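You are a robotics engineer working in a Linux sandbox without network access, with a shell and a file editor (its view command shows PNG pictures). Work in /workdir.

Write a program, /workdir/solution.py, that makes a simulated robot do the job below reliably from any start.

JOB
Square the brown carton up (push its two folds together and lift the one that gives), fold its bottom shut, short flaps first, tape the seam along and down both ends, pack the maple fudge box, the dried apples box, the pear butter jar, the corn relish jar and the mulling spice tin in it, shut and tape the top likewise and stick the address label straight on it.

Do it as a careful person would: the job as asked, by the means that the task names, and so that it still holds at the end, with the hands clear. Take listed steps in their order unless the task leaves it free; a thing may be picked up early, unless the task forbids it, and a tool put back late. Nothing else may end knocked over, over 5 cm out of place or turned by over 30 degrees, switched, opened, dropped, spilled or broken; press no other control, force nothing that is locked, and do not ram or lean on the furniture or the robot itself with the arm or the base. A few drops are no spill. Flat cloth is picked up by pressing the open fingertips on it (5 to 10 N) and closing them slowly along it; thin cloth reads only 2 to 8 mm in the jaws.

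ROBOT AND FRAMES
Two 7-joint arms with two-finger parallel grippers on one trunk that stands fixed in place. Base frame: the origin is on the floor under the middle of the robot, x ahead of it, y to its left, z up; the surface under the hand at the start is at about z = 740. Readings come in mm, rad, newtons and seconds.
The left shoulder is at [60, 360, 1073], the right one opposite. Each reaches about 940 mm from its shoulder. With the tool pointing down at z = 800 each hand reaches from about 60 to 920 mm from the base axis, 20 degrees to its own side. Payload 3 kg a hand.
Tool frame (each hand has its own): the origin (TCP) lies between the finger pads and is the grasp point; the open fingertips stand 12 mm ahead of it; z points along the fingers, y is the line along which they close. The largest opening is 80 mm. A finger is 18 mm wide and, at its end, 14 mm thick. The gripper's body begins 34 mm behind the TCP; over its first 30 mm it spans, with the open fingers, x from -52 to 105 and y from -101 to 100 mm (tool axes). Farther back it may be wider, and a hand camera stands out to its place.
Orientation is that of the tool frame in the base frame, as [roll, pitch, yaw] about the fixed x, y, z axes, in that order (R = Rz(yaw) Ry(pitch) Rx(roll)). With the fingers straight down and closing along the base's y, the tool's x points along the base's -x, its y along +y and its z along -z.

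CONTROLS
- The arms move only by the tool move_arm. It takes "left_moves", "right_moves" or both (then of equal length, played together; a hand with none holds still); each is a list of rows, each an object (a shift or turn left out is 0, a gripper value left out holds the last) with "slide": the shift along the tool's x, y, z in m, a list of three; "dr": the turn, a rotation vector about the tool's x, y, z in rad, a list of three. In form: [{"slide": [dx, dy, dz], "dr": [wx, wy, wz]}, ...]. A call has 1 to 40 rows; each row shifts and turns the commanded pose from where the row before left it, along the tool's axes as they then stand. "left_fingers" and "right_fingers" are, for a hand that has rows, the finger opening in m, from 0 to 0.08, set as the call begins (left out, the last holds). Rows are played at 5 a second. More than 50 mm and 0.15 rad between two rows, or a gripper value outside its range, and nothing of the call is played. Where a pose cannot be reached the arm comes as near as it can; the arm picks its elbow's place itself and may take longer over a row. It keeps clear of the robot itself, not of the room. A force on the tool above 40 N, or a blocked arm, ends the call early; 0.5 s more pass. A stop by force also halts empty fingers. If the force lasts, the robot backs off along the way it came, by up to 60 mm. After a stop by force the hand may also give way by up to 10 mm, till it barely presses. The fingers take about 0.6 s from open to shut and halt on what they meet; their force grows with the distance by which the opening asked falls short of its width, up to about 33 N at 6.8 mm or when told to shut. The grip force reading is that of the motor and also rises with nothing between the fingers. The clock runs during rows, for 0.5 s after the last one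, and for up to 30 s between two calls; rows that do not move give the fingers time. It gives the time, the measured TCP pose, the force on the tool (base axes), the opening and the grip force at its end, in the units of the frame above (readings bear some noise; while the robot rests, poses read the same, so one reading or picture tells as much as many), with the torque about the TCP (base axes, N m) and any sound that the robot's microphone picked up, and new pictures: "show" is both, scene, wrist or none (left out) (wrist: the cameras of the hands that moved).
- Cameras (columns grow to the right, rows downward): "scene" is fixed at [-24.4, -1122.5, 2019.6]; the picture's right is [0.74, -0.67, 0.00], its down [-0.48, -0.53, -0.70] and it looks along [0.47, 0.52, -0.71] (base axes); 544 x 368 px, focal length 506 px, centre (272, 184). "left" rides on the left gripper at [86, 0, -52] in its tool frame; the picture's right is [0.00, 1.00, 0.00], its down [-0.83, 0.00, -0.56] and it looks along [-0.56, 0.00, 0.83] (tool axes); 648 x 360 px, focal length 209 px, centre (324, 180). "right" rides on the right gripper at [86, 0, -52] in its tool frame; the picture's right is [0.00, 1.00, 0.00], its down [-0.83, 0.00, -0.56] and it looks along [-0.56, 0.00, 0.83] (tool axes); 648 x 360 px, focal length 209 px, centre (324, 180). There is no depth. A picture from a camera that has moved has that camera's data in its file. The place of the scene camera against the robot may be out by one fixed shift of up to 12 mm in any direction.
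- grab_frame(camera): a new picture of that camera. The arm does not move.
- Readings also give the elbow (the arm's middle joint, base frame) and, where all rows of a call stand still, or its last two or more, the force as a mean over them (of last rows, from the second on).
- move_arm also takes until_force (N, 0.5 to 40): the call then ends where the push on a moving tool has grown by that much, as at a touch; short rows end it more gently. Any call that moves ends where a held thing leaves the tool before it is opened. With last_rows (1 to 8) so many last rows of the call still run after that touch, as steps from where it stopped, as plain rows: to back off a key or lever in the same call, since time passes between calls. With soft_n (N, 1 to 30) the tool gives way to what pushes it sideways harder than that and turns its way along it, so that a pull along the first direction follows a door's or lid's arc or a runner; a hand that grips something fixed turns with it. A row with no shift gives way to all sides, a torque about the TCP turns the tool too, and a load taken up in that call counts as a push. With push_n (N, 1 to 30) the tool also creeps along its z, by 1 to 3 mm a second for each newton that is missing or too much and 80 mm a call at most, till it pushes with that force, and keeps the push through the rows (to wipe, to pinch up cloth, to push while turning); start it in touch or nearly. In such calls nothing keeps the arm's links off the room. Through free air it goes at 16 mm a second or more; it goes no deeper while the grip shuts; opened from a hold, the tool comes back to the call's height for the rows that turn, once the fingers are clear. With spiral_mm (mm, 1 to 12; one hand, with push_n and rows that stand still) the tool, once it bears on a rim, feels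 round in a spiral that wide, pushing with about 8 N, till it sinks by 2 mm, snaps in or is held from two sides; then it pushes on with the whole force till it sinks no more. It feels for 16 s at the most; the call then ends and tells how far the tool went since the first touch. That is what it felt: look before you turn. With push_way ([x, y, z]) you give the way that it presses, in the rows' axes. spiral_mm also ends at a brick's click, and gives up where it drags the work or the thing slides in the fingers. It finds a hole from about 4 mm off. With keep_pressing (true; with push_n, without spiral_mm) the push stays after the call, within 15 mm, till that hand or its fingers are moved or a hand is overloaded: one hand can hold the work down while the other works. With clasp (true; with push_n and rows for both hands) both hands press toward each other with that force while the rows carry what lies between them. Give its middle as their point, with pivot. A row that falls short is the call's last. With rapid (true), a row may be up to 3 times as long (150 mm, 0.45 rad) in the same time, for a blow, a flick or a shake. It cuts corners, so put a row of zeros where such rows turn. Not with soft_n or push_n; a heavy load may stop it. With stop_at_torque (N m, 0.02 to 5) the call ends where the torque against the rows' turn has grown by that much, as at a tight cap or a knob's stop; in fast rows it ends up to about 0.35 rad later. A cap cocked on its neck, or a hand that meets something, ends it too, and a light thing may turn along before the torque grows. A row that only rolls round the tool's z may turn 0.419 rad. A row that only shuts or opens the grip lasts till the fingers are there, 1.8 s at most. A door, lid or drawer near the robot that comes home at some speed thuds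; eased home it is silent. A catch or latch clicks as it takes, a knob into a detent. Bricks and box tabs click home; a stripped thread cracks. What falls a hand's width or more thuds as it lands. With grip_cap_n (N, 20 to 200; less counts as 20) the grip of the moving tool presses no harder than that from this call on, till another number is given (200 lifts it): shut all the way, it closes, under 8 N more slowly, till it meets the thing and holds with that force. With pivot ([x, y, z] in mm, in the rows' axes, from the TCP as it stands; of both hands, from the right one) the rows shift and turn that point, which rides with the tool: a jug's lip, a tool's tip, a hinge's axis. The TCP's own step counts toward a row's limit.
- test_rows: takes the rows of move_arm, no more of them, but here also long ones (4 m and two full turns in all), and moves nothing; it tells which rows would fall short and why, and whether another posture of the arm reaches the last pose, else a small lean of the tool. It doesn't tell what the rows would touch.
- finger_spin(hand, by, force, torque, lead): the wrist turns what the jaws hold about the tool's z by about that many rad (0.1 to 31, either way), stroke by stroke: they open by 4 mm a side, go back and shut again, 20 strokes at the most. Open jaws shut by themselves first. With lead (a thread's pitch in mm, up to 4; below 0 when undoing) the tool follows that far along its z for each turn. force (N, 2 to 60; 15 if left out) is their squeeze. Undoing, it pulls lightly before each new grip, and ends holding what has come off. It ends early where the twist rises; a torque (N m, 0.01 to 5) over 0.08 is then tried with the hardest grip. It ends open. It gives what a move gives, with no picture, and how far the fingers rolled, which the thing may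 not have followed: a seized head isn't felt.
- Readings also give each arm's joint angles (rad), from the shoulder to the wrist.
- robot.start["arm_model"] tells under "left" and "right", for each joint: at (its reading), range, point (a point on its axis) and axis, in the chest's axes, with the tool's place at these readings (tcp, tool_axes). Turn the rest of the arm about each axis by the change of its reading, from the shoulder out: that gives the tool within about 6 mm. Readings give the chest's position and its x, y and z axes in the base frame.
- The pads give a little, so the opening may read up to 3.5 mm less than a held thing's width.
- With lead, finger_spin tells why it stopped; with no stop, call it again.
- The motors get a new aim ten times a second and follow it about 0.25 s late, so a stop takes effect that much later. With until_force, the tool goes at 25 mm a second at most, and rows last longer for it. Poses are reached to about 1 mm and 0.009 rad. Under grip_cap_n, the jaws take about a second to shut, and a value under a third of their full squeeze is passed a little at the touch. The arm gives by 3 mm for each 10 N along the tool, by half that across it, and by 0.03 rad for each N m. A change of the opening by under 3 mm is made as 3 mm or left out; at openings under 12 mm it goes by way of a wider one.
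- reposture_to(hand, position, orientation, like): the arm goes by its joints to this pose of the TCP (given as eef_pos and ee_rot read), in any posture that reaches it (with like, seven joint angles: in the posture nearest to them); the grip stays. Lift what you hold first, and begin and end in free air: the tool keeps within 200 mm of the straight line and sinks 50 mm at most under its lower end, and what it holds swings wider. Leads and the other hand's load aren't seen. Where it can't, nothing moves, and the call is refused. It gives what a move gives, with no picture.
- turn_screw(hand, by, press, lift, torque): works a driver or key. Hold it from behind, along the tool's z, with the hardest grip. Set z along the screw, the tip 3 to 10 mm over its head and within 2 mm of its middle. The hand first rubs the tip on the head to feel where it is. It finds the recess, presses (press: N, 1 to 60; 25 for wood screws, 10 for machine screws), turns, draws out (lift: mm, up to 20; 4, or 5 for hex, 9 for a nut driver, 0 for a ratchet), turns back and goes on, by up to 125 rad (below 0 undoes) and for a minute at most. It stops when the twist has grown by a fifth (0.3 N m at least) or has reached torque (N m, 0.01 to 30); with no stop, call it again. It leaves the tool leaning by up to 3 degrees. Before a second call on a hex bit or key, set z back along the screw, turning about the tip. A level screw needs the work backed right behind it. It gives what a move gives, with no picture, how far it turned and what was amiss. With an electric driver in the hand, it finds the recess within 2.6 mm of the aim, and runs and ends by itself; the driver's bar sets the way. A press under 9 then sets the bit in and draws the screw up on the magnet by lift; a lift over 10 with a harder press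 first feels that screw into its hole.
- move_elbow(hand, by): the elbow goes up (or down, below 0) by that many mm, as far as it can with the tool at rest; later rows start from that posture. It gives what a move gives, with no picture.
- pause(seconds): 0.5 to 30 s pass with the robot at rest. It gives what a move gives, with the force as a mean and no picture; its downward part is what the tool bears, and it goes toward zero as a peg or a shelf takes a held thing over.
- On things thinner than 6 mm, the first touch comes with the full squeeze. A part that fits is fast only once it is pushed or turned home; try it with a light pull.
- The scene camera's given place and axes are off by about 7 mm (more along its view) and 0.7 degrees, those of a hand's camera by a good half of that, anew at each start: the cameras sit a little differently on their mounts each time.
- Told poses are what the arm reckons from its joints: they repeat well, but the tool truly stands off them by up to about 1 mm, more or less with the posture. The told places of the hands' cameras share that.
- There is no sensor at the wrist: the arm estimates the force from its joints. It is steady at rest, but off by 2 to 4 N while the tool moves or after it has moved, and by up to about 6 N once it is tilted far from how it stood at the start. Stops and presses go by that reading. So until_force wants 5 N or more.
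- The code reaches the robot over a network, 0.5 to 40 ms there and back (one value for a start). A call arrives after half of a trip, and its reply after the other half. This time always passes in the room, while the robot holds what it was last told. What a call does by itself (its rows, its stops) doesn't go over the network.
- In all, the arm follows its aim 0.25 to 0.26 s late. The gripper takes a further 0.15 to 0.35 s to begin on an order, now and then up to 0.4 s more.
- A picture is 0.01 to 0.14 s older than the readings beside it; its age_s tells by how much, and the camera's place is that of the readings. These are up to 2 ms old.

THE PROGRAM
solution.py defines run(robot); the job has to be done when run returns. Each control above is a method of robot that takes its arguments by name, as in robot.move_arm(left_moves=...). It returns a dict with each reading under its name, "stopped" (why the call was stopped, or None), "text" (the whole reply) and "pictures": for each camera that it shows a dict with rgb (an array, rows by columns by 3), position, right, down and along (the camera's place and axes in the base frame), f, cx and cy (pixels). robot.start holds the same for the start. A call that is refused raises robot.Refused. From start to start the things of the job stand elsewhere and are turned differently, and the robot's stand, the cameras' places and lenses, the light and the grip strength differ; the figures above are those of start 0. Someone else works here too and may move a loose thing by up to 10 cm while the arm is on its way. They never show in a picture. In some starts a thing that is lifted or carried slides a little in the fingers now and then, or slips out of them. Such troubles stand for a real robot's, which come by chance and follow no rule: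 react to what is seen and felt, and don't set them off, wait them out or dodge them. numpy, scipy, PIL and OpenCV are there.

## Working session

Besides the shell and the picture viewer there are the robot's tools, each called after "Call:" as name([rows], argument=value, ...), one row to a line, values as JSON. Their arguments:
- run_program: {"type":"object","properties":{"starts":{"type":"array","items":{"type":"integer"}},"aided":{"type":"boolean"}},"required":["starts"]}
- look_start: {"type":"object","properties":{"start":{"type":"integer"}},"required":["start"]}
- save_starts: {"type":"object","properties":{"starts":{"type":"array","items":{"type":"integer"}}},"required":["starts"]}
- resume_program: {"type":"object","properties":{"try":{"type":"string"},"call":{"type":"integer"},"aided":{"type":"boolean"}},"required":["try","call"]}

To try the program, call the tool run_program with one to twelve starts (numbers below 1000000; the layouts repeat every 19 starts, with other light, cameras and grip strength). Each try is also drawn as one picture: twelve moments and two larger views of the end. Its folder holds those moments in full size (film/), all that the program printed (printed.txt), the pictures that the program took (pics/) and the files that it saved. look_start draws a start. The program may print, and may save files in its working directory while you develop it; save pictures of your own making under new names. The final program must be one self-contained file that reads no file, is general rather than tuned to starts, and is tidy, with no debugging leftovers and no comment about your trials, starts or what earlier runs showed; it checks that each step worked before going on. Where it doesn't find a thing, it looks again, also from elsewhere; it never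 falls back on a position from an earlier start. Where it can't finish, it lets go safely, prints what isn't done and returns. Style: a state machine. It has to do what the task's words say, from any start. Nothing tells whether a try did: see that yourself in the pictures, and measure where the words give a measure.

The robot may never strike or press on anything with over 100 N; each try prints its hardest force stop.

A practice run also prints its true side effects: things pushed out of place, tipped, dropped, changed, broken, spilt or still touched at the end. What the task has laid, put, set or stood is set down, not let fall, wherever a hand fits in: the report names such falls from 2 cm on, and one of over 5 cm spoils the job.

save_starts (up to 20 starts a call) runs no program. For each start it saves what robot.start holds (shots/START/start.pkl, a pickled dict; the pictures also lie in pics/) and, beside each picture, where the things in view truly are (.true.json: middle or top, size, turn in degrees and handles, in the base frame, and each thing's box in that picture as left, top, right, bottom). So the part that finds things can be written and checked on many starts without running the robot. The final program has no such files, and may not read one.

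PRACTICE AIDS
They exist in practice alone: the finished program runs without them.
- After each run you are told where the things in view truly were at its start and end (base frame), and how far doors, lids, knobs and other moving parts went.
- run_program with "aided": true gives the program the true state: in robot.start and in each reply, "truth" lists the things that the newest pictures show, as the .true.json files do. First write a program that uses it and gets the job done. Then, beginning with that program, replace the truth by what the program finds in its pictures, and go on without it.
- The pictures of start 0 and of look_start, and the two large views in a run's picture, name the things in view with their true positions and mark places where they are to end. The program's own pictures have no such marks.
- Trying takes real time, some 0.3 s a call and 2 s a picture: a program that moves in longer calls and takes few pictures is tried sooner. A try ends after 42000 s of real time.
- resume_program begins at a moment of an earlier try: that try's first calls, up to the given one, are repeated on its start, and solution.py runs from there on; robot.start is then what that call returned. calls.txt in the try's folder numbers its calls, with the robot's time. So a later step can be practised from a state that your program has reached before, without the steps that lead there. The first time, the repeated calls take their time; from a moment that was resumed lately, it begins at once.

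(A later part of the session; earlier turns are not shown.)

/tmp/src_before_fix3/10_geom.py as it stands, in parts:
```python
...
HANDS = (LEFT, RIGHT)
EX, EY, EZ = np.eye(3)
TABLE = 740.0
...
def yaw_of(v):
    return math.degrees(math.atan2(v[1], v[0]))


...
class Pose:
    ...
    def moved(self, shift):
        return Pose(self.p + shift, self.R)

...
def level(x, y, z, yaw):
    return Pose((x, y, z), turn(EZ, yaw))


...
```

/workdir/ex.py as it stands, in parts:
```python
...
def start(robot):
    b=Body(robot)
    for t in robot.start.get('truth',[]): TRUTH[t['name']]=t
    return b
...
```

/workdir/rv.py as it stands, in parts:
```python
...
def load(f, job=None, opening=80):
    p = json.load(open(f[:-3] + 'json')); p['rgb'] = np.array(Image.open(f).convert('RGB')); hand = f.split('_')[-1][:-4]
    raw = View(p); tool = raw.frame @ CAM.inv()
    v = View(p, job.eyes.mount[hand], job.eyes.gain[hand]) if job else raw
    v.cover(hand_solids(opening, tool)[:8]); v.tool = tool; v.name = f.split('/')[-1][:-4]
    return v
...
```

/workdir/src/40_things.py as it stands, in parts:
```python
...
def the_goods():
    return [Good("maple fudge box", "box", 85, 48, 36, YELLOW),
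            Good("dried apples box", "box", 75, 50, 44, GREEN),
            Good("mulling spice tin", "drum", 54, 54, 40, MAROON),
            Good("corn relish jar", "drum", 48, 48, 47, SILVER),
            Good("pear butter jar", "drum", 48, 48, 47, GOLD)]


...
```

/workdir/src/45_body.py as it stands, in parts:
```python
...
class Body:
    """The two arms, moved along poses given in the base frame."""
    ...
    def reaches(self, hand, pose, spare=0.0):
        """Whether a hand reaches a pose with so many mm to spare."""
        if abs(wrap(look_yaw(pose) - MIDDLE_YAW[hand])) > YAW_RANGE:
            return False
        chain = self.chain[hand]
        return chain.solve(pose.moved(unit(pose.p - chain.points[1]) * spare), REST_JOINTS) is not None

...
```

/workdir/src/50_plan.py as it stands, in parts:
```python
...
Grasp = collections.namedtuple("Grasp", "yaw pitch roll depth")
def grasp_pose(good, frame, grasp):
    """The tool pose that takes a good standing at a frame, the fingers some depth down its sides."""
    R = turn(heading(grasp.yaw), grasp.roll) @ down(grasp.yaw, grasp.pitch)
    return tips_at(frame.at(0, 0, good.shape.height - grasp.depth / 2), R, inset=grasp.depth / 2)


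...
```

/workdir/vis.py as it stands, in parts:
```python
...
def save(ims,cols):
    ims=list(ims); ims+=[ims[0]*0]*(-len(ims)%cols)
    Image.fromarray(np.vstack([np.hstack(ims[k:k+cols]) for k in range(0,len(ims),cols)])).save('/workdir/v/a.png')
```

```bash
cd /workdir && cat src/10_geom.py; cat fake.py lay.py plan_test.py t202e.py; cat strip.py; cut -c1-220 runs/113_start221/calls.txt | sed -n 36,62p
```

```text
import collections
import contextlib
import copy
import functools
import itertools
import math
import re

import cv2
import numpy as np
from scipy import ndimage, optimize, spatial
from scipy.spatial.transform import Rotation

LEFT, RIGHT = "left", "right"
HANDS = (LEFT, RIGHT)
EX, EY, EZ = np.eye(3)
TABLE = 740.0
TIP = 12.0


# ---------------------------------------------------------------- geometry

def vec(*values):
    return np.array(values, float)


def unit(v):
    v = np.asarray(v, float)
    return v / np.linalg.norm(v)


def turn(axis, degrees):
    """Rotation matrix about an axis."""
    return Rotation.from_rotvec(unit(axis) * math.radians(degrees)).as_matrix()


def heading(degrees):
    """Level unit vector at this yaw."""
    return vec(math.cos(math.radians(degrees)), math.sin(math.radians(degrees)), 0)


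def yaw_of(v):
    return math.degrees(math.atan2(v[1], v[0]))


def wrap(degrees, period=360.0):
    return (degrees + period / 2) % period - period / 2


def axes(z, x=None, y=None):
    """Tool axes from the fingers' direction and a hint for x or y."""
    z = unit(z)
    if x is None:
        x = np.cross(y, z)
    x = np.asarray(x, float)
    x = unit(x - z * (x @ z))
    return np.column_stack([x, np.cross(z, x), z])


def down(yaw=0.0, tilt=0.0):
    """Fingers down with the camera looking toward this yaw, and tilted that way."""
    return turn(heading(yaw - 90), tilt) @ axes(-EZ, -heading(yaw))


def sin_cos(degrees):
    return math.sin(math.radians(degrees)), math.cos(math.radians(degrees))


class Pose:
    """A rigid frame: origin p in mm and axes R."""

    def __init__(self, p=(0, 0, 0), R=np.eye(3)):
        self.p = np.array(p, float)
        self.R = np.array(R, float)

    def __matmul__(self, other):
        if isinstance(other, Pose):
            return Pose(self.p + self.R @ other.p, self.R @ other.R)
        return np.asarray(other, float) @ self.R.T + self.p

    def inv(self):
        return Pose(-self.R.T @ self.p, self.R.T)

    def at(self, *point):
        return self @ vec(*point)

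    def moved(self, shift):
        return Pose(self.p + shift, self.R)

    def ahead(self, mm):
        return self.moved(self.R[:, 2] * mm)

    def raised(self, z):
        return Pose((self.p[0], self.p[1], z), self.R)

    def swung(self, centre, axis, degrees):
        R = turn(axis, degrees)
        return Pose(centre + R @ (self.p - centre), R @ self.R)

    def gap(self, other):
        """Distance in mm and angle in degrees to another pose."""
        angle = Rotation.from_matrix(self.R.T @ other.R).magnitude()
        return float(np.linalg.norm(self.p - other.p)), math.degrees(angle)

    def toward(self, other, share):
        rotvec = Rotation.from_matrix(self.R.T @ other.R).as_rotvec()
        R = self.R @ Rotation.from_rotvec(rotvec * share).as_matrix()
        return Pose(self.p + (other.p - self.p) * share, R)

    @property
    def yaw(self):
        return yaw_of(self.R[:, 0])


def level(x, y, z, yaw):
    return Pose((x, y, z), turn(EZ, yaw))


def tips_at(point, R, edge=0.0, inset=0.0):
    """The tool pose with the fingertips at a point; edge picks a spot across their width."""
    return Pose(point - R @ vec(edge, 0, TIP - inset), R)


class Chain:
    """Kinematics of one arm, from the model that the robot gives."""

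    def __init__(self, model, chest):
        self.rest = np.array(model["at"])
        self.low, self.high = np.array(model["range"]).T
        self.points = chest @ np.array(model["point"])
        self.axes = np.array([unit(chest.R @ a) for a in model["axis"]])
        tool = Rotation.from_matrix(np.array(model["tool_axes"]).T).as_matrix()
        self.tool = chest @ Pose(model["tcp"], tool)

    def forward(self, q):
        """Tool pose, joint points and joint axes at these angles."""
        turns = Rotation.from_rotvec(self.axes * (q - self.rest)[:, None]).as_matrix()
        R, p = np.eye(3), np.zeros(3)
        points, joint_axes = np.empty((7, 3)), np.empty((7, 3))
        for i in range(7):
            points[i], joint_axes[i] = R @ self.points[i] + p, R @ self.axes[i]
            R = R @ turns[i]
            p = points[i] - R @ self.points[i]
        return Pose(p, R) @ self.tool, points, joint_axes

    def solve(self, goal, q, margin=0.06, rounds=40):
        """Joint angles near q that reach the goal, or None."""
        q = np.array(q, float)
        low, high = self.low + margin, self.high - margin
        high[3], low[3] = self.high[3] - margin, 0.55
        for _ in range(rounds):
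            tool, points, joint_axes = self.forward(q)
            twist = Rotation.from_matrix(goal.R @ tool.R.T).as_rotvec()
            error = np.r_[(goal.p - tool.p) / 300, twist]
            if np.abs(error).max() < 2e-3:
                return q
            J = np.vstack([np.cross(joint_axes, tool.p - points).T / 300, joint_axes.T])
            for _ in range(2):
                step = J.T @ np.linalg.solve(J @ J.T + 2e-3 * np.eye(6), error)
                J = J * ~(((q <= low) & (step < 0)) | ((q >= high) & (step > 0)))
            q = np.clip(q + step * min(1, 0.4 / max(np.abs(step).max(), 1e-9)), low, high)
        return None
"""offline stand-in for the robot: traces the rows by IK, tells reach and clearances"""
exec(open('/workdir/off.py').read())
import itertools
def _parts(w):
    h=w/2
    return [((-10,h,-12),(10,h+15,12)),((-10,-h-15,-12),(10,-h,12)),((-10,h,-37),(10,h+26,-12)),((-10,-h-26,-37),(10,-h,-12)),
      ((-17,-102,-58),(17,102,-37)),((-25,-102,-80),(25,102,-58)),((-31,-102,-102),(31,102,-80)),((-52,-15,-82),(-28,15,-48)),((75,-16,-88),(112,16,-52)),((30,-16,-106),(100,16,-80))]
PN=['tip','tip','fing','fing','body1','body2','body3','black','cam','bracket']
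def _pts(lo,hi,s=9):
    ax=[np.linspace(a,b,max(2,int((b-a)/s)+1)) for a,b in zip(lo,hi)]
    g=np.array(list(itertools.product(*ax))); on=((g==lo)|(g==hi)).any(1); return g[on]
_C={}
def hand_pts(w):
    w=round(w)
    if w not in _C:
        ps=[_pts(np.array(a,float),np.array(b,float)) for a,b in _parts(w)]
        _C[w]=(np.vstack(ps),np.concatenate([[n]*len(p) for n,p in zip(PN,ps)]))
    return _C[w]
def boxd(P,lo,hi):
    d=np.maximum(np.array(lo)-P,P-np.array(hi)); return np.linalg.norm(np.maximum(d,0),axis=1)+np.minimum(d.max(1),0)
def balls(h,q):
    T,pt,ax=CH[h].forward(q); out=[]
    for z in (-140,-170,-205,-235): out.append((T.at(0,0,z),46 if z>-150 else 52,'wrist'))
    out.append((pt[5],62,'j6'))
    el=pt[3]
    for s in np.linspace(0.15,1,7): out.append((pt[5]+(el-pt[5])*s,58+12*s,'fore'))
    for s in np.linspace(0.2,1,4): out.append((el+(pt[0]-el)*s,72,'upper'))
    return out
class Fake:
    Refused=Exception
    def __init__(s,q=None,w=(80,80)):
        s.q=dict(q or Q0); s.w=dict(zip(HANDS,w)); s.cmd={h:CH[h].forward(s.q[h])[0] for h in HANDS}; s.n=0; s.t=0
        s.obst={}; s.held={}; s.tag=''; s.limit=12
        s.start=dict(s.reply(),arm_model=S0['arm_model']); s.start['chest position']=S0['chest position']
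    def reply(s):
        r={'stopped':None,'text':'','time_s':s.t,'pictures':{c:None for c in ('left','right','scene')}}
        for h in HANDS:
            r[h+'_eef_pos']=s.cmd[h].p; r[h+'_ee_rot']=Rotation.from_matrix(s.cmd[h].R).as_euler('xyz'); r[h+'_contact_force']=np.zeros(3); r[h+'_width']=s.w[h]; r[h+'_joint angles']=s.q[h]
        return r
    def check(s,worst):
        def note(k,d): worst[k]=min(worst.get(k,1e9),d)
        W={}; Bl={h:balls(h,s.q[h]) for h in HANDS}
        for h in HANDS:
            p,n=hand_pts(s.w[h]); 
            if h in s.held: p=np.vstack([p,s.held[h]]); n=np.concatenate([n,['held']*len(s.held[h])])
            W[h]=(s.cmd[h]@p,n)
        for h,o in ((LEFT,RIGHT),(RIGHT,LEFT)):
            P,n=W[h]; Q=s.cmd[o].inv()@P
            if np.linalg.norm(s.cmd[h].p-s.cmd[o].p)<600:
                for (lo,hi),m in zip(_parts(s.w[o]),PN):
                    d=boxd(Q,lo,hi); i=d.argmin(); note('%s%s-%s%s'%(h[0].upper(),n[i],o[0].upper(),m),d[i])
            for c,r,m in Bl[o]:
                d=np.linalg.norm(P-c,axis=1)-r; i=d.argmin(); note('%s%s-%s%s'%(h[0].upper(),n[i],o[0].upper(),m),d[i])
            for name,(F,lo,hi) in s.obst.items():
                k=~np.isin(n,['tip']); d=boxd(F.inv()@P[k],lo,hi); i=d.argmin(); note('%s%s-%s'%(h[0].upper(),n[k][i],name),d[i])
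                for c,r,m in Bl[h]: note('%s%s-%s'%(h[0].upper(),m,name),boxd((F.inv()@c)[None],lo,hi)[0]-r)
        for c,r,m in Bl[LEFT]:
            for c2,r2,m2 in Bl[RIGHT]: note('L%s-R%s'%(m,m2),np.linalg.norm(c-c2)-r-r2)
    def move_arm(s,**k):
        s.n+=1; worst={}; fails=[]
        n=len(k.get('left_moves') or k.get('right_moves'))
        for h in HANDS:
            if h+'_fingers' in k: s.w[h]=k[h+'_fingers']*1000
        for i in range(n):
            for h in HANDS:
                if h+'_moves' in k:
                    r=k[h+'_moves'][i]; s.cmd[h]=s.cmd[h]@Pose(np.array(r['slide'])*1000,Rotation.from_rotvec(r['dr']).as_matrix())
                    q=CH[h].solve(s.cmd[h],s.q[h])
                    if q is None: fails.append(h[0].upper()+str(i))
                    else: s.q[h]=q
            s.check(worst)
        s.t+=n*0.2+0.5
        bad=sorted((d,k) for k,d in worst.items() if d<s.limit)[:5]
        print(s.n,s.tag,' '.join('%s%s'%(h[0].upper(),np.degrees(s.q[h]).round().astype(int).tolist()) for h in HANDS if h+'_moves' in k).replace(', ',' '),('UNREACH %s..%s/%d'%(fails[0],fails[-1],n)) if fails else '',' '.join('%s:%d'%(k,d) for d,k in bad))
        return s.reply()
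    def reposture_to(s,hand,position,orientation,like):
        s.n+=1; P=Pose(position,Rotation.from_euler('xyz',orientation).as_matrix()); q=CH[hand].solve(P,like,rounds=100)
        print(s.n,'repose',None if q is None else np.degrees(q).round()); s.q[hand]=q; s.cmd[hand]=P; return s.reply()
    def grab_frame(s,camera): return s.reply()
    def pause(s,seconds): return s.reply()
def log_call(*a): pass
def log_picture(*a): pass
def tell(*a): pass
def where(*a): pass
def say(*a): pass
TABLE=(Pose(),(540,-1000,700),(1200,450,740))
from dev import *
def rect(im,T,c,size,yaw,col,th=1):
    a=np.radians(yaw); u=A([np.cos(a),np.sin(a)]); v=A([-u[1],u[0]])
    P=[T(A(c[:2])+sx*u*size[0]/2+sy*v*size[1]/2) for sx,sy in((1,1),(1,-1),(-1,-1),(-1,1))]
    cv2.polylines(im,[A(P,np.int32)],True,col,th)
if __name__=='__main__':
  ims=[]
  for i in range(19):
    t=truth0(i); im=np.full((170,330,3),255,np.uint8)
    T=lambda p:(int((480-p[1])/4),int((1120-p[0])/4))
    for x in (540,700,900): cv2.line(im,T((x,480)),T((x,-840)),(220,220,220))
    for y in (0,-360,360): cv2.line(im,T((440,y)),T((1120,y)),(220,220,220))
    for n,d in t.items():
        if 'flap' in n or 'wall' in n or 'inside' in n or 'size' not in d: continue
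        col=(200,0,0) if 'gun' in n else (0,0,0) if 'feeder' in n else (150,100,0) if 'carton' in n else (0,0,255) if 'label' in n else (0,150,0)
        c=d['centre']; 
        if n=='brown carton':
            a=np.radians(d['yaw']); rect(im,T,A(c[:2])+75*A([np.cos(a),np.sin(a)]),(360,262),d['yaw'],col); continue
        rect(im,T,c,d['size'],d['yaw'],col)
    cv2.putText(im,str(i),(3,14),0,0.5,(0,0,0)); cv2.rectangle(im,(0,0),(329,169),(0,0,0)); ims.append(im)
    print(i,[ (n.split()[-1],[int(v) for v in d['centre'][:2]],int(d['yaw'])) for n,d in t.items() if n in('label feeder','red tape gun','brown carton')],len([n for n in t if n.split()[-1] in('box','jar','tin')]))
  ims.append(ims[0]*0)
  Image.fromarray(np.vstack([np.hstack(ims[k:k+4]) for k in range(0,20,4)])).save('v/a.png')
from dev import truth0
exec(open('vis.py').read().replace('[1-4]*','[1-5]*'))
S0=pickle.load(open('shots/0/start.pkl','rb'))
class R: start=S0
body=Body(R)
EDGE={0:(540,350),1:(540,350),8:(540,300),9:(540,300),11:(540,300),10:(540,350),13:(590,450),17:(590,450),12:(540,450),15:(540,450),18:(540,450),5:(540,400),14:(540,400)}
ims=[]
for i in range(19):
    T=truth0(i); t0=time.time()
    fr=lambda n:level(*T[n]['centre'][:2],740,T[n]['yaw'])
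    goods=the_goods()
    for g in goods: g.frame=fr(g.name)
    e=EDGE.get(i,(540,400))
    L=Layout(body,e,fr('address label')@level(0,0,0,90)@Pose((-57,0,0)),level(720,-760,740,0),fr('brown carton'),goods)
    o=[i]
    for k in range(12):
        todo=[g for g in goods if not L.is_ready(g)]
        if not todo: break
        todo.sort(key=lambda g:-g.frame.p[1])
        for g in todo:
            m=L.parking_move(g,flat_solids(L.flat))
            if m: o.append('%s%s%d/%d/%d'%(g.name[:2],m[0][0].upper(),*m[1][1:])); g.frame=m[2]; break
        else:
            for g in todo:
                m=L.sliding_move(g,flat_solids(L.flat))
                if m: o.append('slide %s %s %s %d'%(g.name[:2],m[0],m[2][:2],m[1].gap(Pose(R=down(look_yaw(m[1]))))[1])); g.frame=g.frame.moved(m[2]); break
            else: o.append('STUCK %s'%[(g.name[:2],g.frame.p[:2]) for g in todo]); break
    print(*o,round(time.time()-t0),flush=True)
    im=np.full((200,330,3),255,np.uint8); P=lambda p:np.c_[(480-p[:,1])/2.7,(1010-p[:,0])/2.7].astype(np.int32)
    for ss,col in ((L.kept_free,(200,200,200)),(L.obstacles()+flat_solids(L.flat),(0,120,0)),([block((e[0],-900,0),(1200,e[1],1))],(0,0,0))):
        for s in ss: cv2.polylines(im,[cv2.convexHull(P(s.corners))],True,col)
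    cv2.putText(im,str(i),(3,14),0,0.5,(0,0,0)); ims.append(im)
save(ims,4)
from rv import *
import time
for a,b in zip(pics('109_start202')[3:9], pics('111_start202')[3:9]):
    print(a[-16:], np.abs(np.array(Image.open(a).convert('RGB'),float)-np.array(Image.open(b).convert('RGB'),float)).mean().round(2), end='; ')
j=ck('111_start202','55_'); L=j.layout
print(L.label.p, L.label.yaw)
corn=[g for g in L.goods if 'corn' in g.name][0]; print(corn.frame.p)
carton=flat_solids(L.flat)
f0=corn.frame
for d in ((0,0),(2,0),(4,0),(0,2),(0,4),(4,4),(-2,2),(0,-3)):
    corn.frame=f0.moved(vec(*d,0))
    obst=L.obstacles(but=corn)+carton
    print(d, L.parking_grasp([RIGHT],corn,corn.frame,obst), L.parking_grasp([RIGHT],corn,corn.frame,obst,STEEP_ROLLS))
#!/usr/bin/env python3
# strip.py run cam n scale cols [crop] [rot]
import sys,glob
from PIL import Image
run,cam,n,sc,cols=sys.argv[1],sys.argv[2],sys.argv[3],float(sys.argv[4]),int(sys.argv[5])
d=sorted(glob.glob(f'/workdir/runs/{run}*'))[-1]
fs=sorted(glob.glob(f'{d}/pics/*{cam}.png'),key=lambda f:(int(f.split('/')[-1].split('_')[0]),f))
if ':' in n: a,b=n.split(':'); fs=fs[int(a) if a else None:int(b) if b else None]
elif ',' in n: fs=[fs[int(k)] for k in n.split(',') if k]
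else: fs=fs[-int(n):]
ims=[]
from PIL import ImageDraw
for f in fs:
    im=Image.open(f).convert('RGB')
    if len(sys.argv)>6 and sys.argv[6]!='-': im=im.crop(tuple(map(int,sys.argv[6].split(','))))
    if len(sys.argv)>7: im=im.rotate(180)
    im=im.resize((int(im.width*sc),int(im.height*sc)),Image.LANCZOS); ImageDraw.Draw(im).text((3,3),f.split('/')[-1][:-4],fill=(0,0,255)); ims.append(im)
w=max(i.width for i in ims); h=max(i.height for i in ims)
W=Image.new('RGB',(w*min(cols,len(ims)),h*((len(ims)+cols-1)//cols)))
for j,i in enumerate(ims): W.paste(i,((j%cols)*w,(j//cols)*h))
W.save('/workdir/v/a.png'); print(W.size)
36 84.0 s move_arm
37 85.7 s move_arm
38 87.0 s move_arm
39 90.1 s move_arm
40 90.8 s move_arm
41 93.6 s move_arm
42 95.1 s move_arm
43 96.6 s move_arm
44 96.6 s grab_frame
45 101.5 s move_arm
46 101.5 s grab_frame
47 104.7 s move_arm
48 106.6 s move_arm
49 108.2 s move_arm
50 112.0 s move_arm
51 113.0 s move_arm
52 115.2 s move_arm
53 117.1 s move_arm
54 118.6 s move_arm
55 118.6 s grab_frame
56 134.8 s move_arm
57 136.3 s reposture_to
58 141.2 s move_arm
59 141.2 s grab_frame
60 173.2 s pause
61 174.1 s move_arm
62 175.6 s move_arm
```

```bash
cd /workdir && ls runs/113_start221/pics | grep png | head -40; python3 - <<'E'
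from PIL import Image
import glob
fs=sorted(glob.glob('runs/113_start221/pics/*.png'))
print(len(fs))
E
```

```text
000_left.png
000_right.png
000_scene.png
002_left.png
003_right.png
006_left.png
007_right.png
010_left.png
011_right.png
017_left.png
028_left.png
031_left.png
043_left.png
045_left.png
057_left.png
059_left.png
071_left.png
076_right.png
087_left.png
088_right.png
090_left.png
091_right.png
093_left.png
094_right.png
104_left.png
105_right.png
108_left.png
109_right.png
111_left.png
112_right.png
122_left.png
123_right.png
125_left.png
126_right.png
129_left.png
130_right.png
140_left.png
141_right.png
143_left.png
144_right.png
60
```

```bash
cd /workdir && python3 - <<'E'
from PIL import Image, ImageDraw
d='runs/113_start221/pics/'
fs=['007_right','011_right','076_right','088_right','091_right','094_right']
W=Image.new('RGB',(1296,1080))
for k,f in enumerate(fs):
    im=Image.open(d+f+'.png').convert('RGB'); ImageDraw.Draw(im).text((3,3),f,fill=(0,0,255)); W.paste(im,((k%2)*648,(k//2)*360))
W.save('v/a.png')
d='runs/113_start214/pics/'
fs=['438_left','501_right','503_right','510_right','512_right','541_right']
W=Image.new('RGB',(1296,1080))
for k,f in enumerate(fs):
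    im=Image.open(d+f+'.png').convert('RGB'); ImageDraw.Draw(im).text((3,3),f,fill=(0,0,255)); W.paste(im,((k%2)*648,(k//2)*360))
W.save('v/b.png')
E
sed -n 440,495p runs/113_start214/calls.txt | tr '\n' ';'; cat off.py vis.py rv.py dev.py | head -120
```

```text
440 1010.8 s move_arm;441 1017.4 s move_arm;442 1019.4 s pause;443 1020.7 s move_arm;444 1021.6 s move_arm;445 1022.3 s move_arm;446 1025.2 s reposture_to;447 1028.1 s move_arm;448 1028.1 s grab_frame;449 1035.9 s move_arm;450 1035.9 s grab_frame;451 1038.9 s move_arm;452 1040.9 s pause;453 1041.8 s move_arm;454 1044.3 s move_arm;455 1048.2 s reposture_to;456 1050.7 s move_arm;457 1050.7 s grab_frame;458 1056.5 s move_arm;459 1056.5 s grab_frame;460 1059.9 s move_arm;461 1061.9 s pause;462 1062.8 s move_arm;463 1065.3 s move_arm;464 1069.4 s reposture_to;465 1071.9 s move_arm;466 1071.9 s grab_frame;467 1077.9 s move_arm;468 1077.9 s grab_frame;469 1081.3 s move_arm;470 1083.3 s pause;471 1084.2 s move_arm;472 1086.8 s move_arm;473 1090.7 s reposture_to;474 1093.2 s move_arm;475 1093.2 s grab_frame;476 1099.1 s move_arm;477 1099.1 s grab_frame;478 1103.0 s move_arm;479 1105.0 s pause;480 1106.0 s move_arm;481 1108.5 s move_arm;482 1112.4 s reposture_to;483 1114.9 s move_arm;484 1114.9 s grab_frame;485 1120.7 s move_arm;486 1120.7 s grab_frame;487 1124.3 s move_arm;488 1126.3 s pause;489 1127.2 s move_arm;490 1129.7 s move_arm;491 1133.6 s reposture_to;492 1135.3 s move_arm;493 1137.5 s move_arm;494 1140.6 s reposture_to;import glob,pickle
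for f in sorted(glob.glob('/workdir/src/[0-9]*.py'))+['/workdir/src/dbg.py']: exec(compile(open(f).read(),f,'exec'))
S0=pickle.load(open('/workdir/shots/0/start.pkl','rb'))
CH={h:Chain(S0['arm_model'][h],Pose(S0['chest position'])) for h in HANDS}
Q0={h:np.array(S0[h+'_joint angles']) for h in HANDS}
def reach(h,pose,tries=4):
    rng=np.random.default_rng(0)
    for k in range(tries):
        q=CH[h].solve(pose,Q0[h]+(rng.normal(size=7)*0.7 if k else 0),rounds=60)
        if q is not None: return q
exec(open('/workdir/ex.py').read())
def trace(h,poses,q=None,show=True):
    q=Q0[h] if q is None else q
    last=CH[h].forward(q)[0]
    for P in poses:
        mm,dg=last.gap(P); n=max(1,int(max(mm/30,dg/6))+1)
        for i in range(n):
            r=CH[h].solve(last.toward(P,(i+1)/n),q)
            if r is None: print('fail',i,n,np.degrees(q).round()); return None
            q=r
        last=P
        if show: print(P.p.round(),np.degrees(q).round(),'elbow',CH[h].forward(q)[1][3].round(),'wrist',CH[h].forward(q)[1][5].round())
    return q
import glob,pickle,time,sys
from PIL import Image
for f in sorted(glob.glob('/workdir/src/[1-4]*.py')): exec(compile(open(f).read(),f,'exec'))
np.set_printoptions(precision=1,suppress=True,linewidth=200)
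def mk(p,m=Pose(),g=1):
    v=View(p,m,g); v.cover(hand_solids(p['width'],Pose(*p['tool']))[:6]); return v
def survey(f):
    d=pickle.load(open(f,'rb')); out=[]
    mounts=find_mounts([(p['hand'],mk(p),Pose(*p['tool']),p['width']) for p in d['views']])
    for h in HANDS:
        P=[v for v in d['views'] if v['hand']==h]; V=[mk(p) for p in P]
        grid=table_grid(np.arange(600,900,6.),np.arange(-500,250,6.),TABLE)
        cols=[np.median(v.read(v.rgb,grid)[v.read(v.free,grid)>0],0) for v in V]
        out+=[mk(p,mounts[h],WOOD/np.median(cols,0)) for p in P]
    return out,d,mounts
def draw(v,solids,frame,im=None,col=(0,255,255),s=1):
    if im is None: im=cv2.resize(np.clip(v.rgb*(0.6+0.4*v.free[...,None]),0,255).astype(np.uint8),None,fx=s,fy=s,interpolation=cv2.INTER_CUBIC)
    p,_=outline(solids,frame,v,5)
    for u in (v.pixels(frame@p)+.5)*s-.5:
        x,y=np.round(u).astype(int)
        if 0<=x<im.shape[1] and 0<=y<im.shape[0]: im[y,x]=col
    return im
def save(ims,cols):
    ims=list(ims); ims+=[ims[0]*0]*(-len(ims)%cols)
    Image.fromarray(np.vstack([np.hstack(ims[k:k+cols]) for k in range(0,len(ims),cols)])).save('/workdir/v/a.png')
# helpers to replay pictures of a run offline
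import glob, json, sys
from PIL import Image
for f in sorted(glob.glob('/workdir/src/[0-9]*.py')) + ['/workdir/src/dbg.py']: exec(compile(open(f).read(), f, 'exec'))
exec(open('/workdir/vis.py').read().split("def draw(")[1].join(["def draw(", ""]))
CAM = Pose((86, 0, -52), axes((-0.56, 0, 0.83), (0, 1, 0)))
def rundir(r): return sorted(glob.glob('/workdir/runs/%s*' % r))[0]
def ck(r, which='*'): return unpack_obj(open(sorted(glob.glob(rundir(r) + '/ck_%s*.bin' % which), key=lambda f: int(f.split('ck_')[1].split('_')[0]))[-1], 'rb').read())
def pics(r, cam='*'): return sorted(glob.glob(rundir(r) + '/pics/*_%s.png' % cam), key=lambda f: (int(f.split('/')[-1].split('_')[0]), f))
def load(f, job=None, opening=80):
    p = json.load(open(f[:-3] + 'json')); p['rgb'] = np.array(Image.open(f).convert('RGB')); hand = f.split('_')[-1][:-4]
    raw = View(p); tool = raw.frame @ CAM.inv()
    v = View(p, job.eyes.mount[hand], job.eyes.gain[hand]) if job else raw
    v.cover(hand_solids(opening, tool)[:8]); v.tool = tool; v.name = f.split('/')[-1][:-4]
    return v
def pic_map(d):
    calls=[int(l.split()[0]) for l in open(rundir(d)+'/calls.txt') if 'grab_frame' in l]
    fs=[f for f in pics(d) if 'scene' not in f and not f.split('/')[-1].startswith('000')]
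    return dict(zip(calls[::-1],fs[::-1]))
def rec_views(d, r):
    """views of a record, rebuilt from the run's pictures"""
    out = []; M = pic_map(d)
    for n, hand, frame, gain, free in r['views']:
        best = M[n]; assert hand in best
        p = json.load(open(best[:-3] + 'json')); p['rgb'] = np.array(Image.open(best).convert('RGB'))
        v = View(p, Pose(), gain); v.frame = frame; v.hand = hand; v.free = np.unpackbits(free)[:v.free.size].reshape(v.free.shape); v.name = best; out.append(v)
    return out
def records(d): return unpack_obj(open(rundir(d) + '/seen.bin', 'rb').read())
import numpy as np, json, pickle, cv2, glob, os
from PIL import Image
A=np.array
def loadpic(path):
    d=json.load(open(path[:-4]+'.json'))
    for k in ('position','right','down','along'): d[k]=A(d[k],float)
    d['rgb']=A(Image.open(path).convert('RGB')); return d
def proj(c,P):
    d=A(P,float)-c['position']; z=d@c['along']
    return np.stack([c['cx']+c['f']*(d@c['right'])/z, c['cy']+c['f']*(d@c['down'])/z],-1)
def ray(c,u,v): return c['along']+(u-c['cx'])/c['f']*c['right']+(v-c['cy'])/c['f']*c['down']
def onz(c,u,v,z):
    r=ray(c,u,v); return c['position']+r*(z-c['position'][2])/r[2]
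def topdown(c,z,x0,x1,y0,y1,res):
    """picture with x up and y to the left"""
    xs=np.arange(x1,x0,-res); ys=np.arange(y1,y0,-res)
    X,Y=np.meshgrid(xs,ys,indexing='ij'); P=np.stack([X,Y,np.full_like(X,z,dtype=float)],-1)
    uv=proj(c,P).astype(np.float32)-0.5
    ok=((P-c['position'])@c['along'])>1
    im=cv2.remap(c['rgb'],uv[...,0],uv[...,1],cv2.INTER_CUBIC); im[~ok]=0
    return im
def grid(im,x1,y1,res,step=100):
    im=im.copy()
    for x in range(-2000,2000,step):
        r=int((x1-x)/res)
        if 0<=r<im.shape[0]: cv2.line(im,(0,r),(im.shape[1],r),(0,255,255),1); cv2.putText(im,str(x),(2,r-2),0,0.4,(0,0,255),1)
        c=int((y1-x)/res)
        if 0<=c<im.shape[1]: cv2.line(im,(c,0),(c,im.shape[0]),(0,255,255),1); cv2.putText(im,str(x),(c+2,12),0,0.4,(0,0,255),1)
    return im
def truth0(i):
    d={}
    for c in ['scene','right','left']:
        for t in json.load(open(f'shots/{i}/pics/000_{c}.true.json'))['things']: d[t['name']]=t
    return d
```

View /workdir/v/a.png

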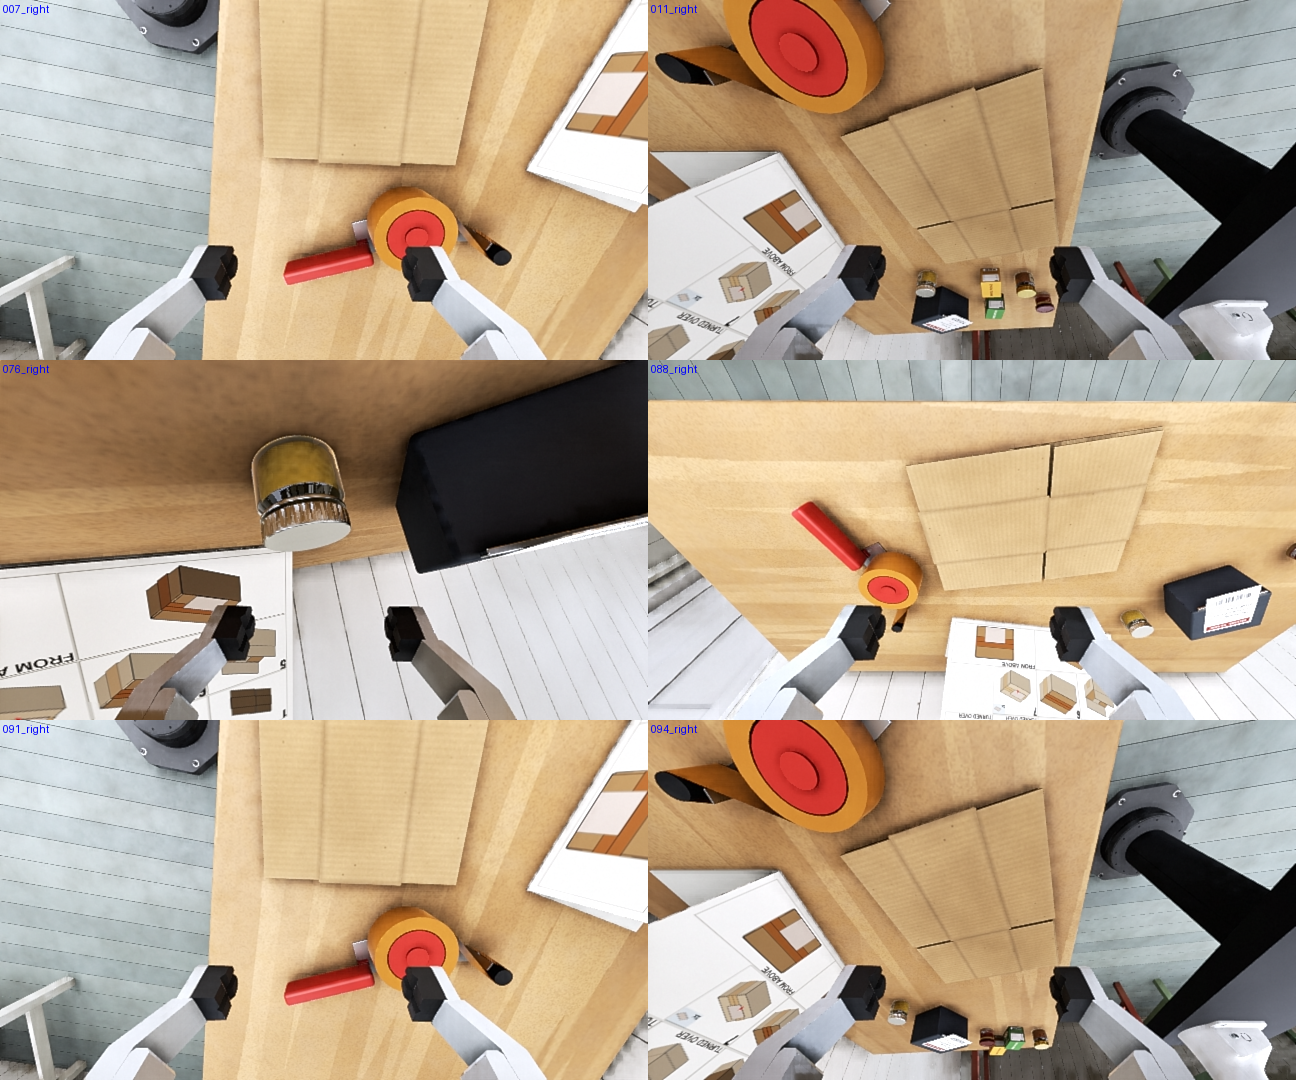

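View /workdir/v/b.png

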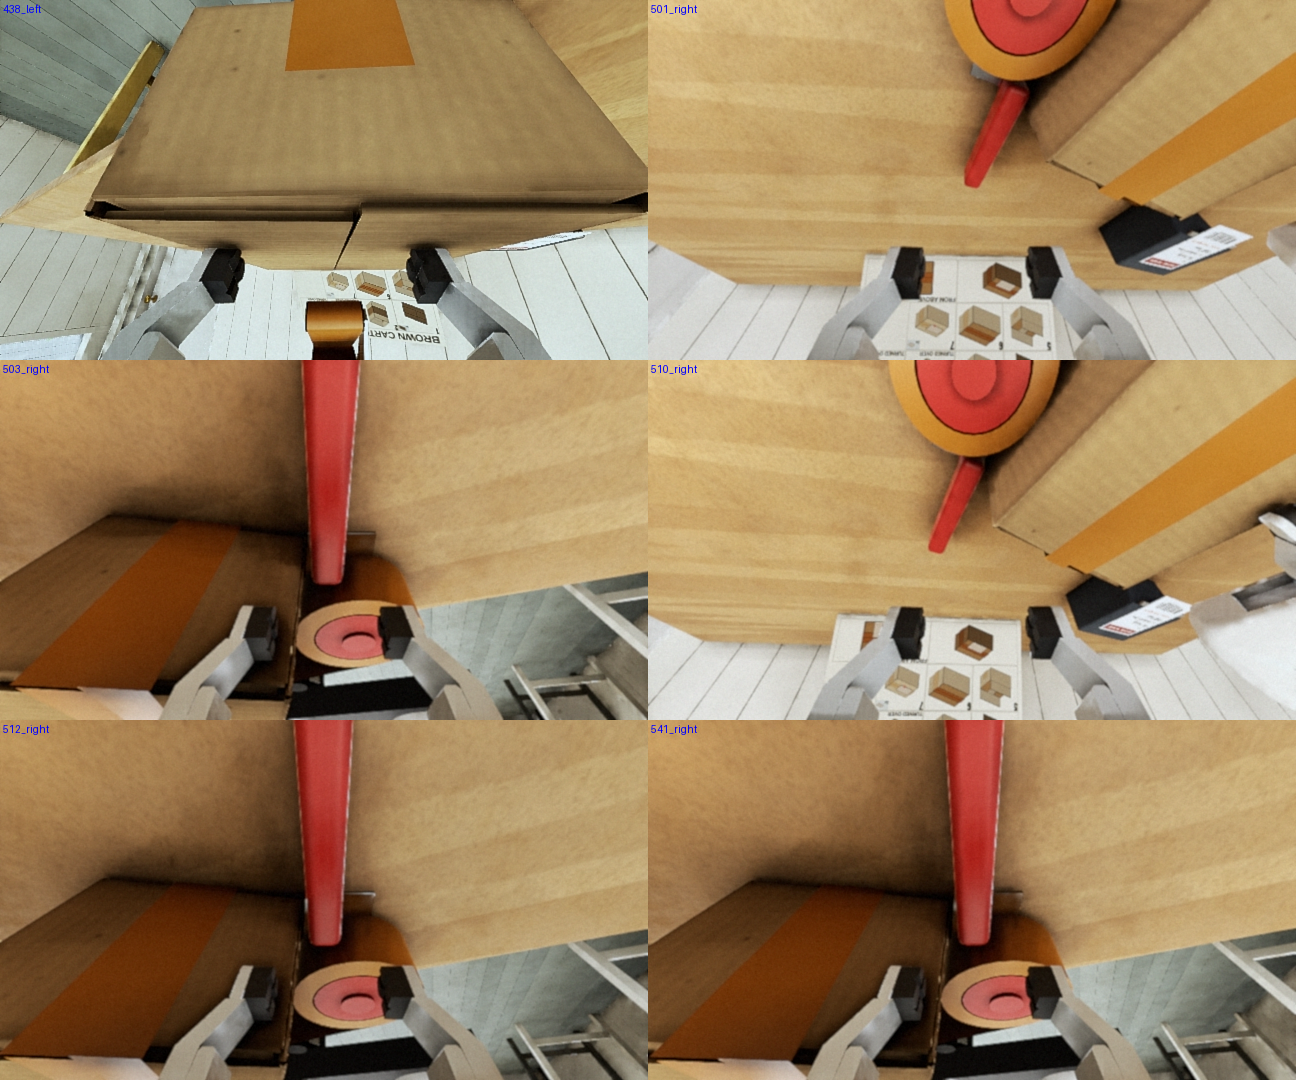

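```bash
cd /workdir; nproc; grep -n "def hand_solids" -A22 src/30_vision.py; grep -n "def clearance" -A16 src/30_vision.py; cat > t221.py <<'E'
from rv import *
S0=pickle.load(open('shots/0/start.pkl','rb'))
class R: start=S0
body=Body(R)
print([body.chain[h].points[1] for h in HANDS])
corn=[g for g in the_goods() if 'corn' in g.name][0]
for y in (-100,0,100,200):
  for h in HANDS:
    out=[]
    for pitch in (20,30,40,50,60,70,80):
        best=None
        for x in range(860,1100,10):
            fr=level(x,y,TABLE,0); yaw=yaw_of(fr.p-body.chain[h].points[1])
            p=grasp_pose(corn,fr,Grasp(yaw,pitch,0,22))
            if body.reaches(h,p) and body.reaches(h,p.moved(EZ*90)): best=x
            elif best: break
        out.append((pitch,best))
    print(y,h,out)
E
time python3 t221.py
```

```text
2
75:def hand_solids(opening, frame=Pose()):
76-    """The gripper: pads, fingers, body, the box on its back and the camera."""
77-    half = opening / 2
78-    parts = [((-10, s * half, -12), (10, s * (half + 15), 12)) for s in (1, -1)]
79-    parts += [((-11, s * half, -25), (11, s * (half + 21), -12)) for s in (1, -1)]
80-    parts += [((-11, s * half, -38), (11, s * (half + 28), -25)) for s in (1, -1)]
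81-    parts += [((-18, -102, -58), (18, 102, -36)), ((-31, -102, -102), (31, 102, -58)),
82-              ((-52, -15, -82), (-28, 15, -48)), ((75, -16, -106), (112, 16, -52))]
83-    return [block(low, high, frame) for low, high in parts]
84-
85-
86-# ---------------------------------------------------------------- pictures
87-
88-WOOD = vec(205, 155, 95)
89-WAYS = 12
90-
91-
92-class View:
93-    """One picture, with the place of its camera."""
94-
95-    def __init__(self, picture, mount=Pose(), gain=1.0):
96-        R = np.column_stack([picture[key] for key in ("right", "down", "along")])
97-        self.frame = Pose(picture["position"], Rotation.from_matrix(R).as_matrix()) @ mount
65:def clearance(these, those, enough=30.0):
66-    """The least gap between two lists of solids, counted up to enough."""
67-    least = enough
68-    for a, b in itertools.product(these, those):
69-        apart = np.maximum(a.corners.min(0) - b.corners.max(0), b.corners.min(0) - a.corners.max(0))
70-        if apart.max() < least:
71-            least = min(least, a.distance(b.wire).min(), b.distance(a.wire).min())
72-    return least
73-
74-
75-def hand_solids(opening, frame=Pose()):
76-    """The gripper: pads, fingers, body, the box on its back and the camera."""
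77-    half = opening / 2
78-    parts = [((-10, s * half, -12), (10, s * (half + 15), 12)) for s in (1, -1)]
79-    parts += [((-11, s * half, -25), (11, s * (half + 21), -12)) for s in (1, -1)]
80-    parts += [((-11, s * half, -38), (11, s * (half + 28), -25)) for s in (1, -1)]
81-    parts += [((-18, -102, -58), (18, 102, -36)), ((-31, -102, -102), (31, 102, -58)),
[array([  60. ,  360. , 1072.9]), array([  60. , -360. , 1072.9])]
-100 left [(20, None), (30, None), (40, None), (50, None), (60, None), (70, None), (80, None)]
-100 right [(20, 880), (30, 900), (40, 910), (50, 910), (60, 910), (70, 890), (80, None)]
0 left [(20, None), (30, 860), (40, 870), (50, 880), (60, 870), (70, None), (80, None)]
0 right [(20, None), (30, 860), (40, 870), (50, 880), (60, 870), (70, None), (80, None)]
100 left [(20, 880), (30, 900), (40, 910), (50, 910), (60, 910), (70, 890), (80, None)]
100 right [(20, None), (30, None), (40, None), (50, None), (60, None), (70, None), (80, None)]
200 left [(20, 900), (30, 920), (40, 930), (50, 940), (60, 930), (70, 910), (80, None)]
200 right [(20, None), (30, None), (40, None), (50, None), (60, None), (70, None), (80, None)]
real	0m11.901s
user	0m8.226s
sys	0m0.217s
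```

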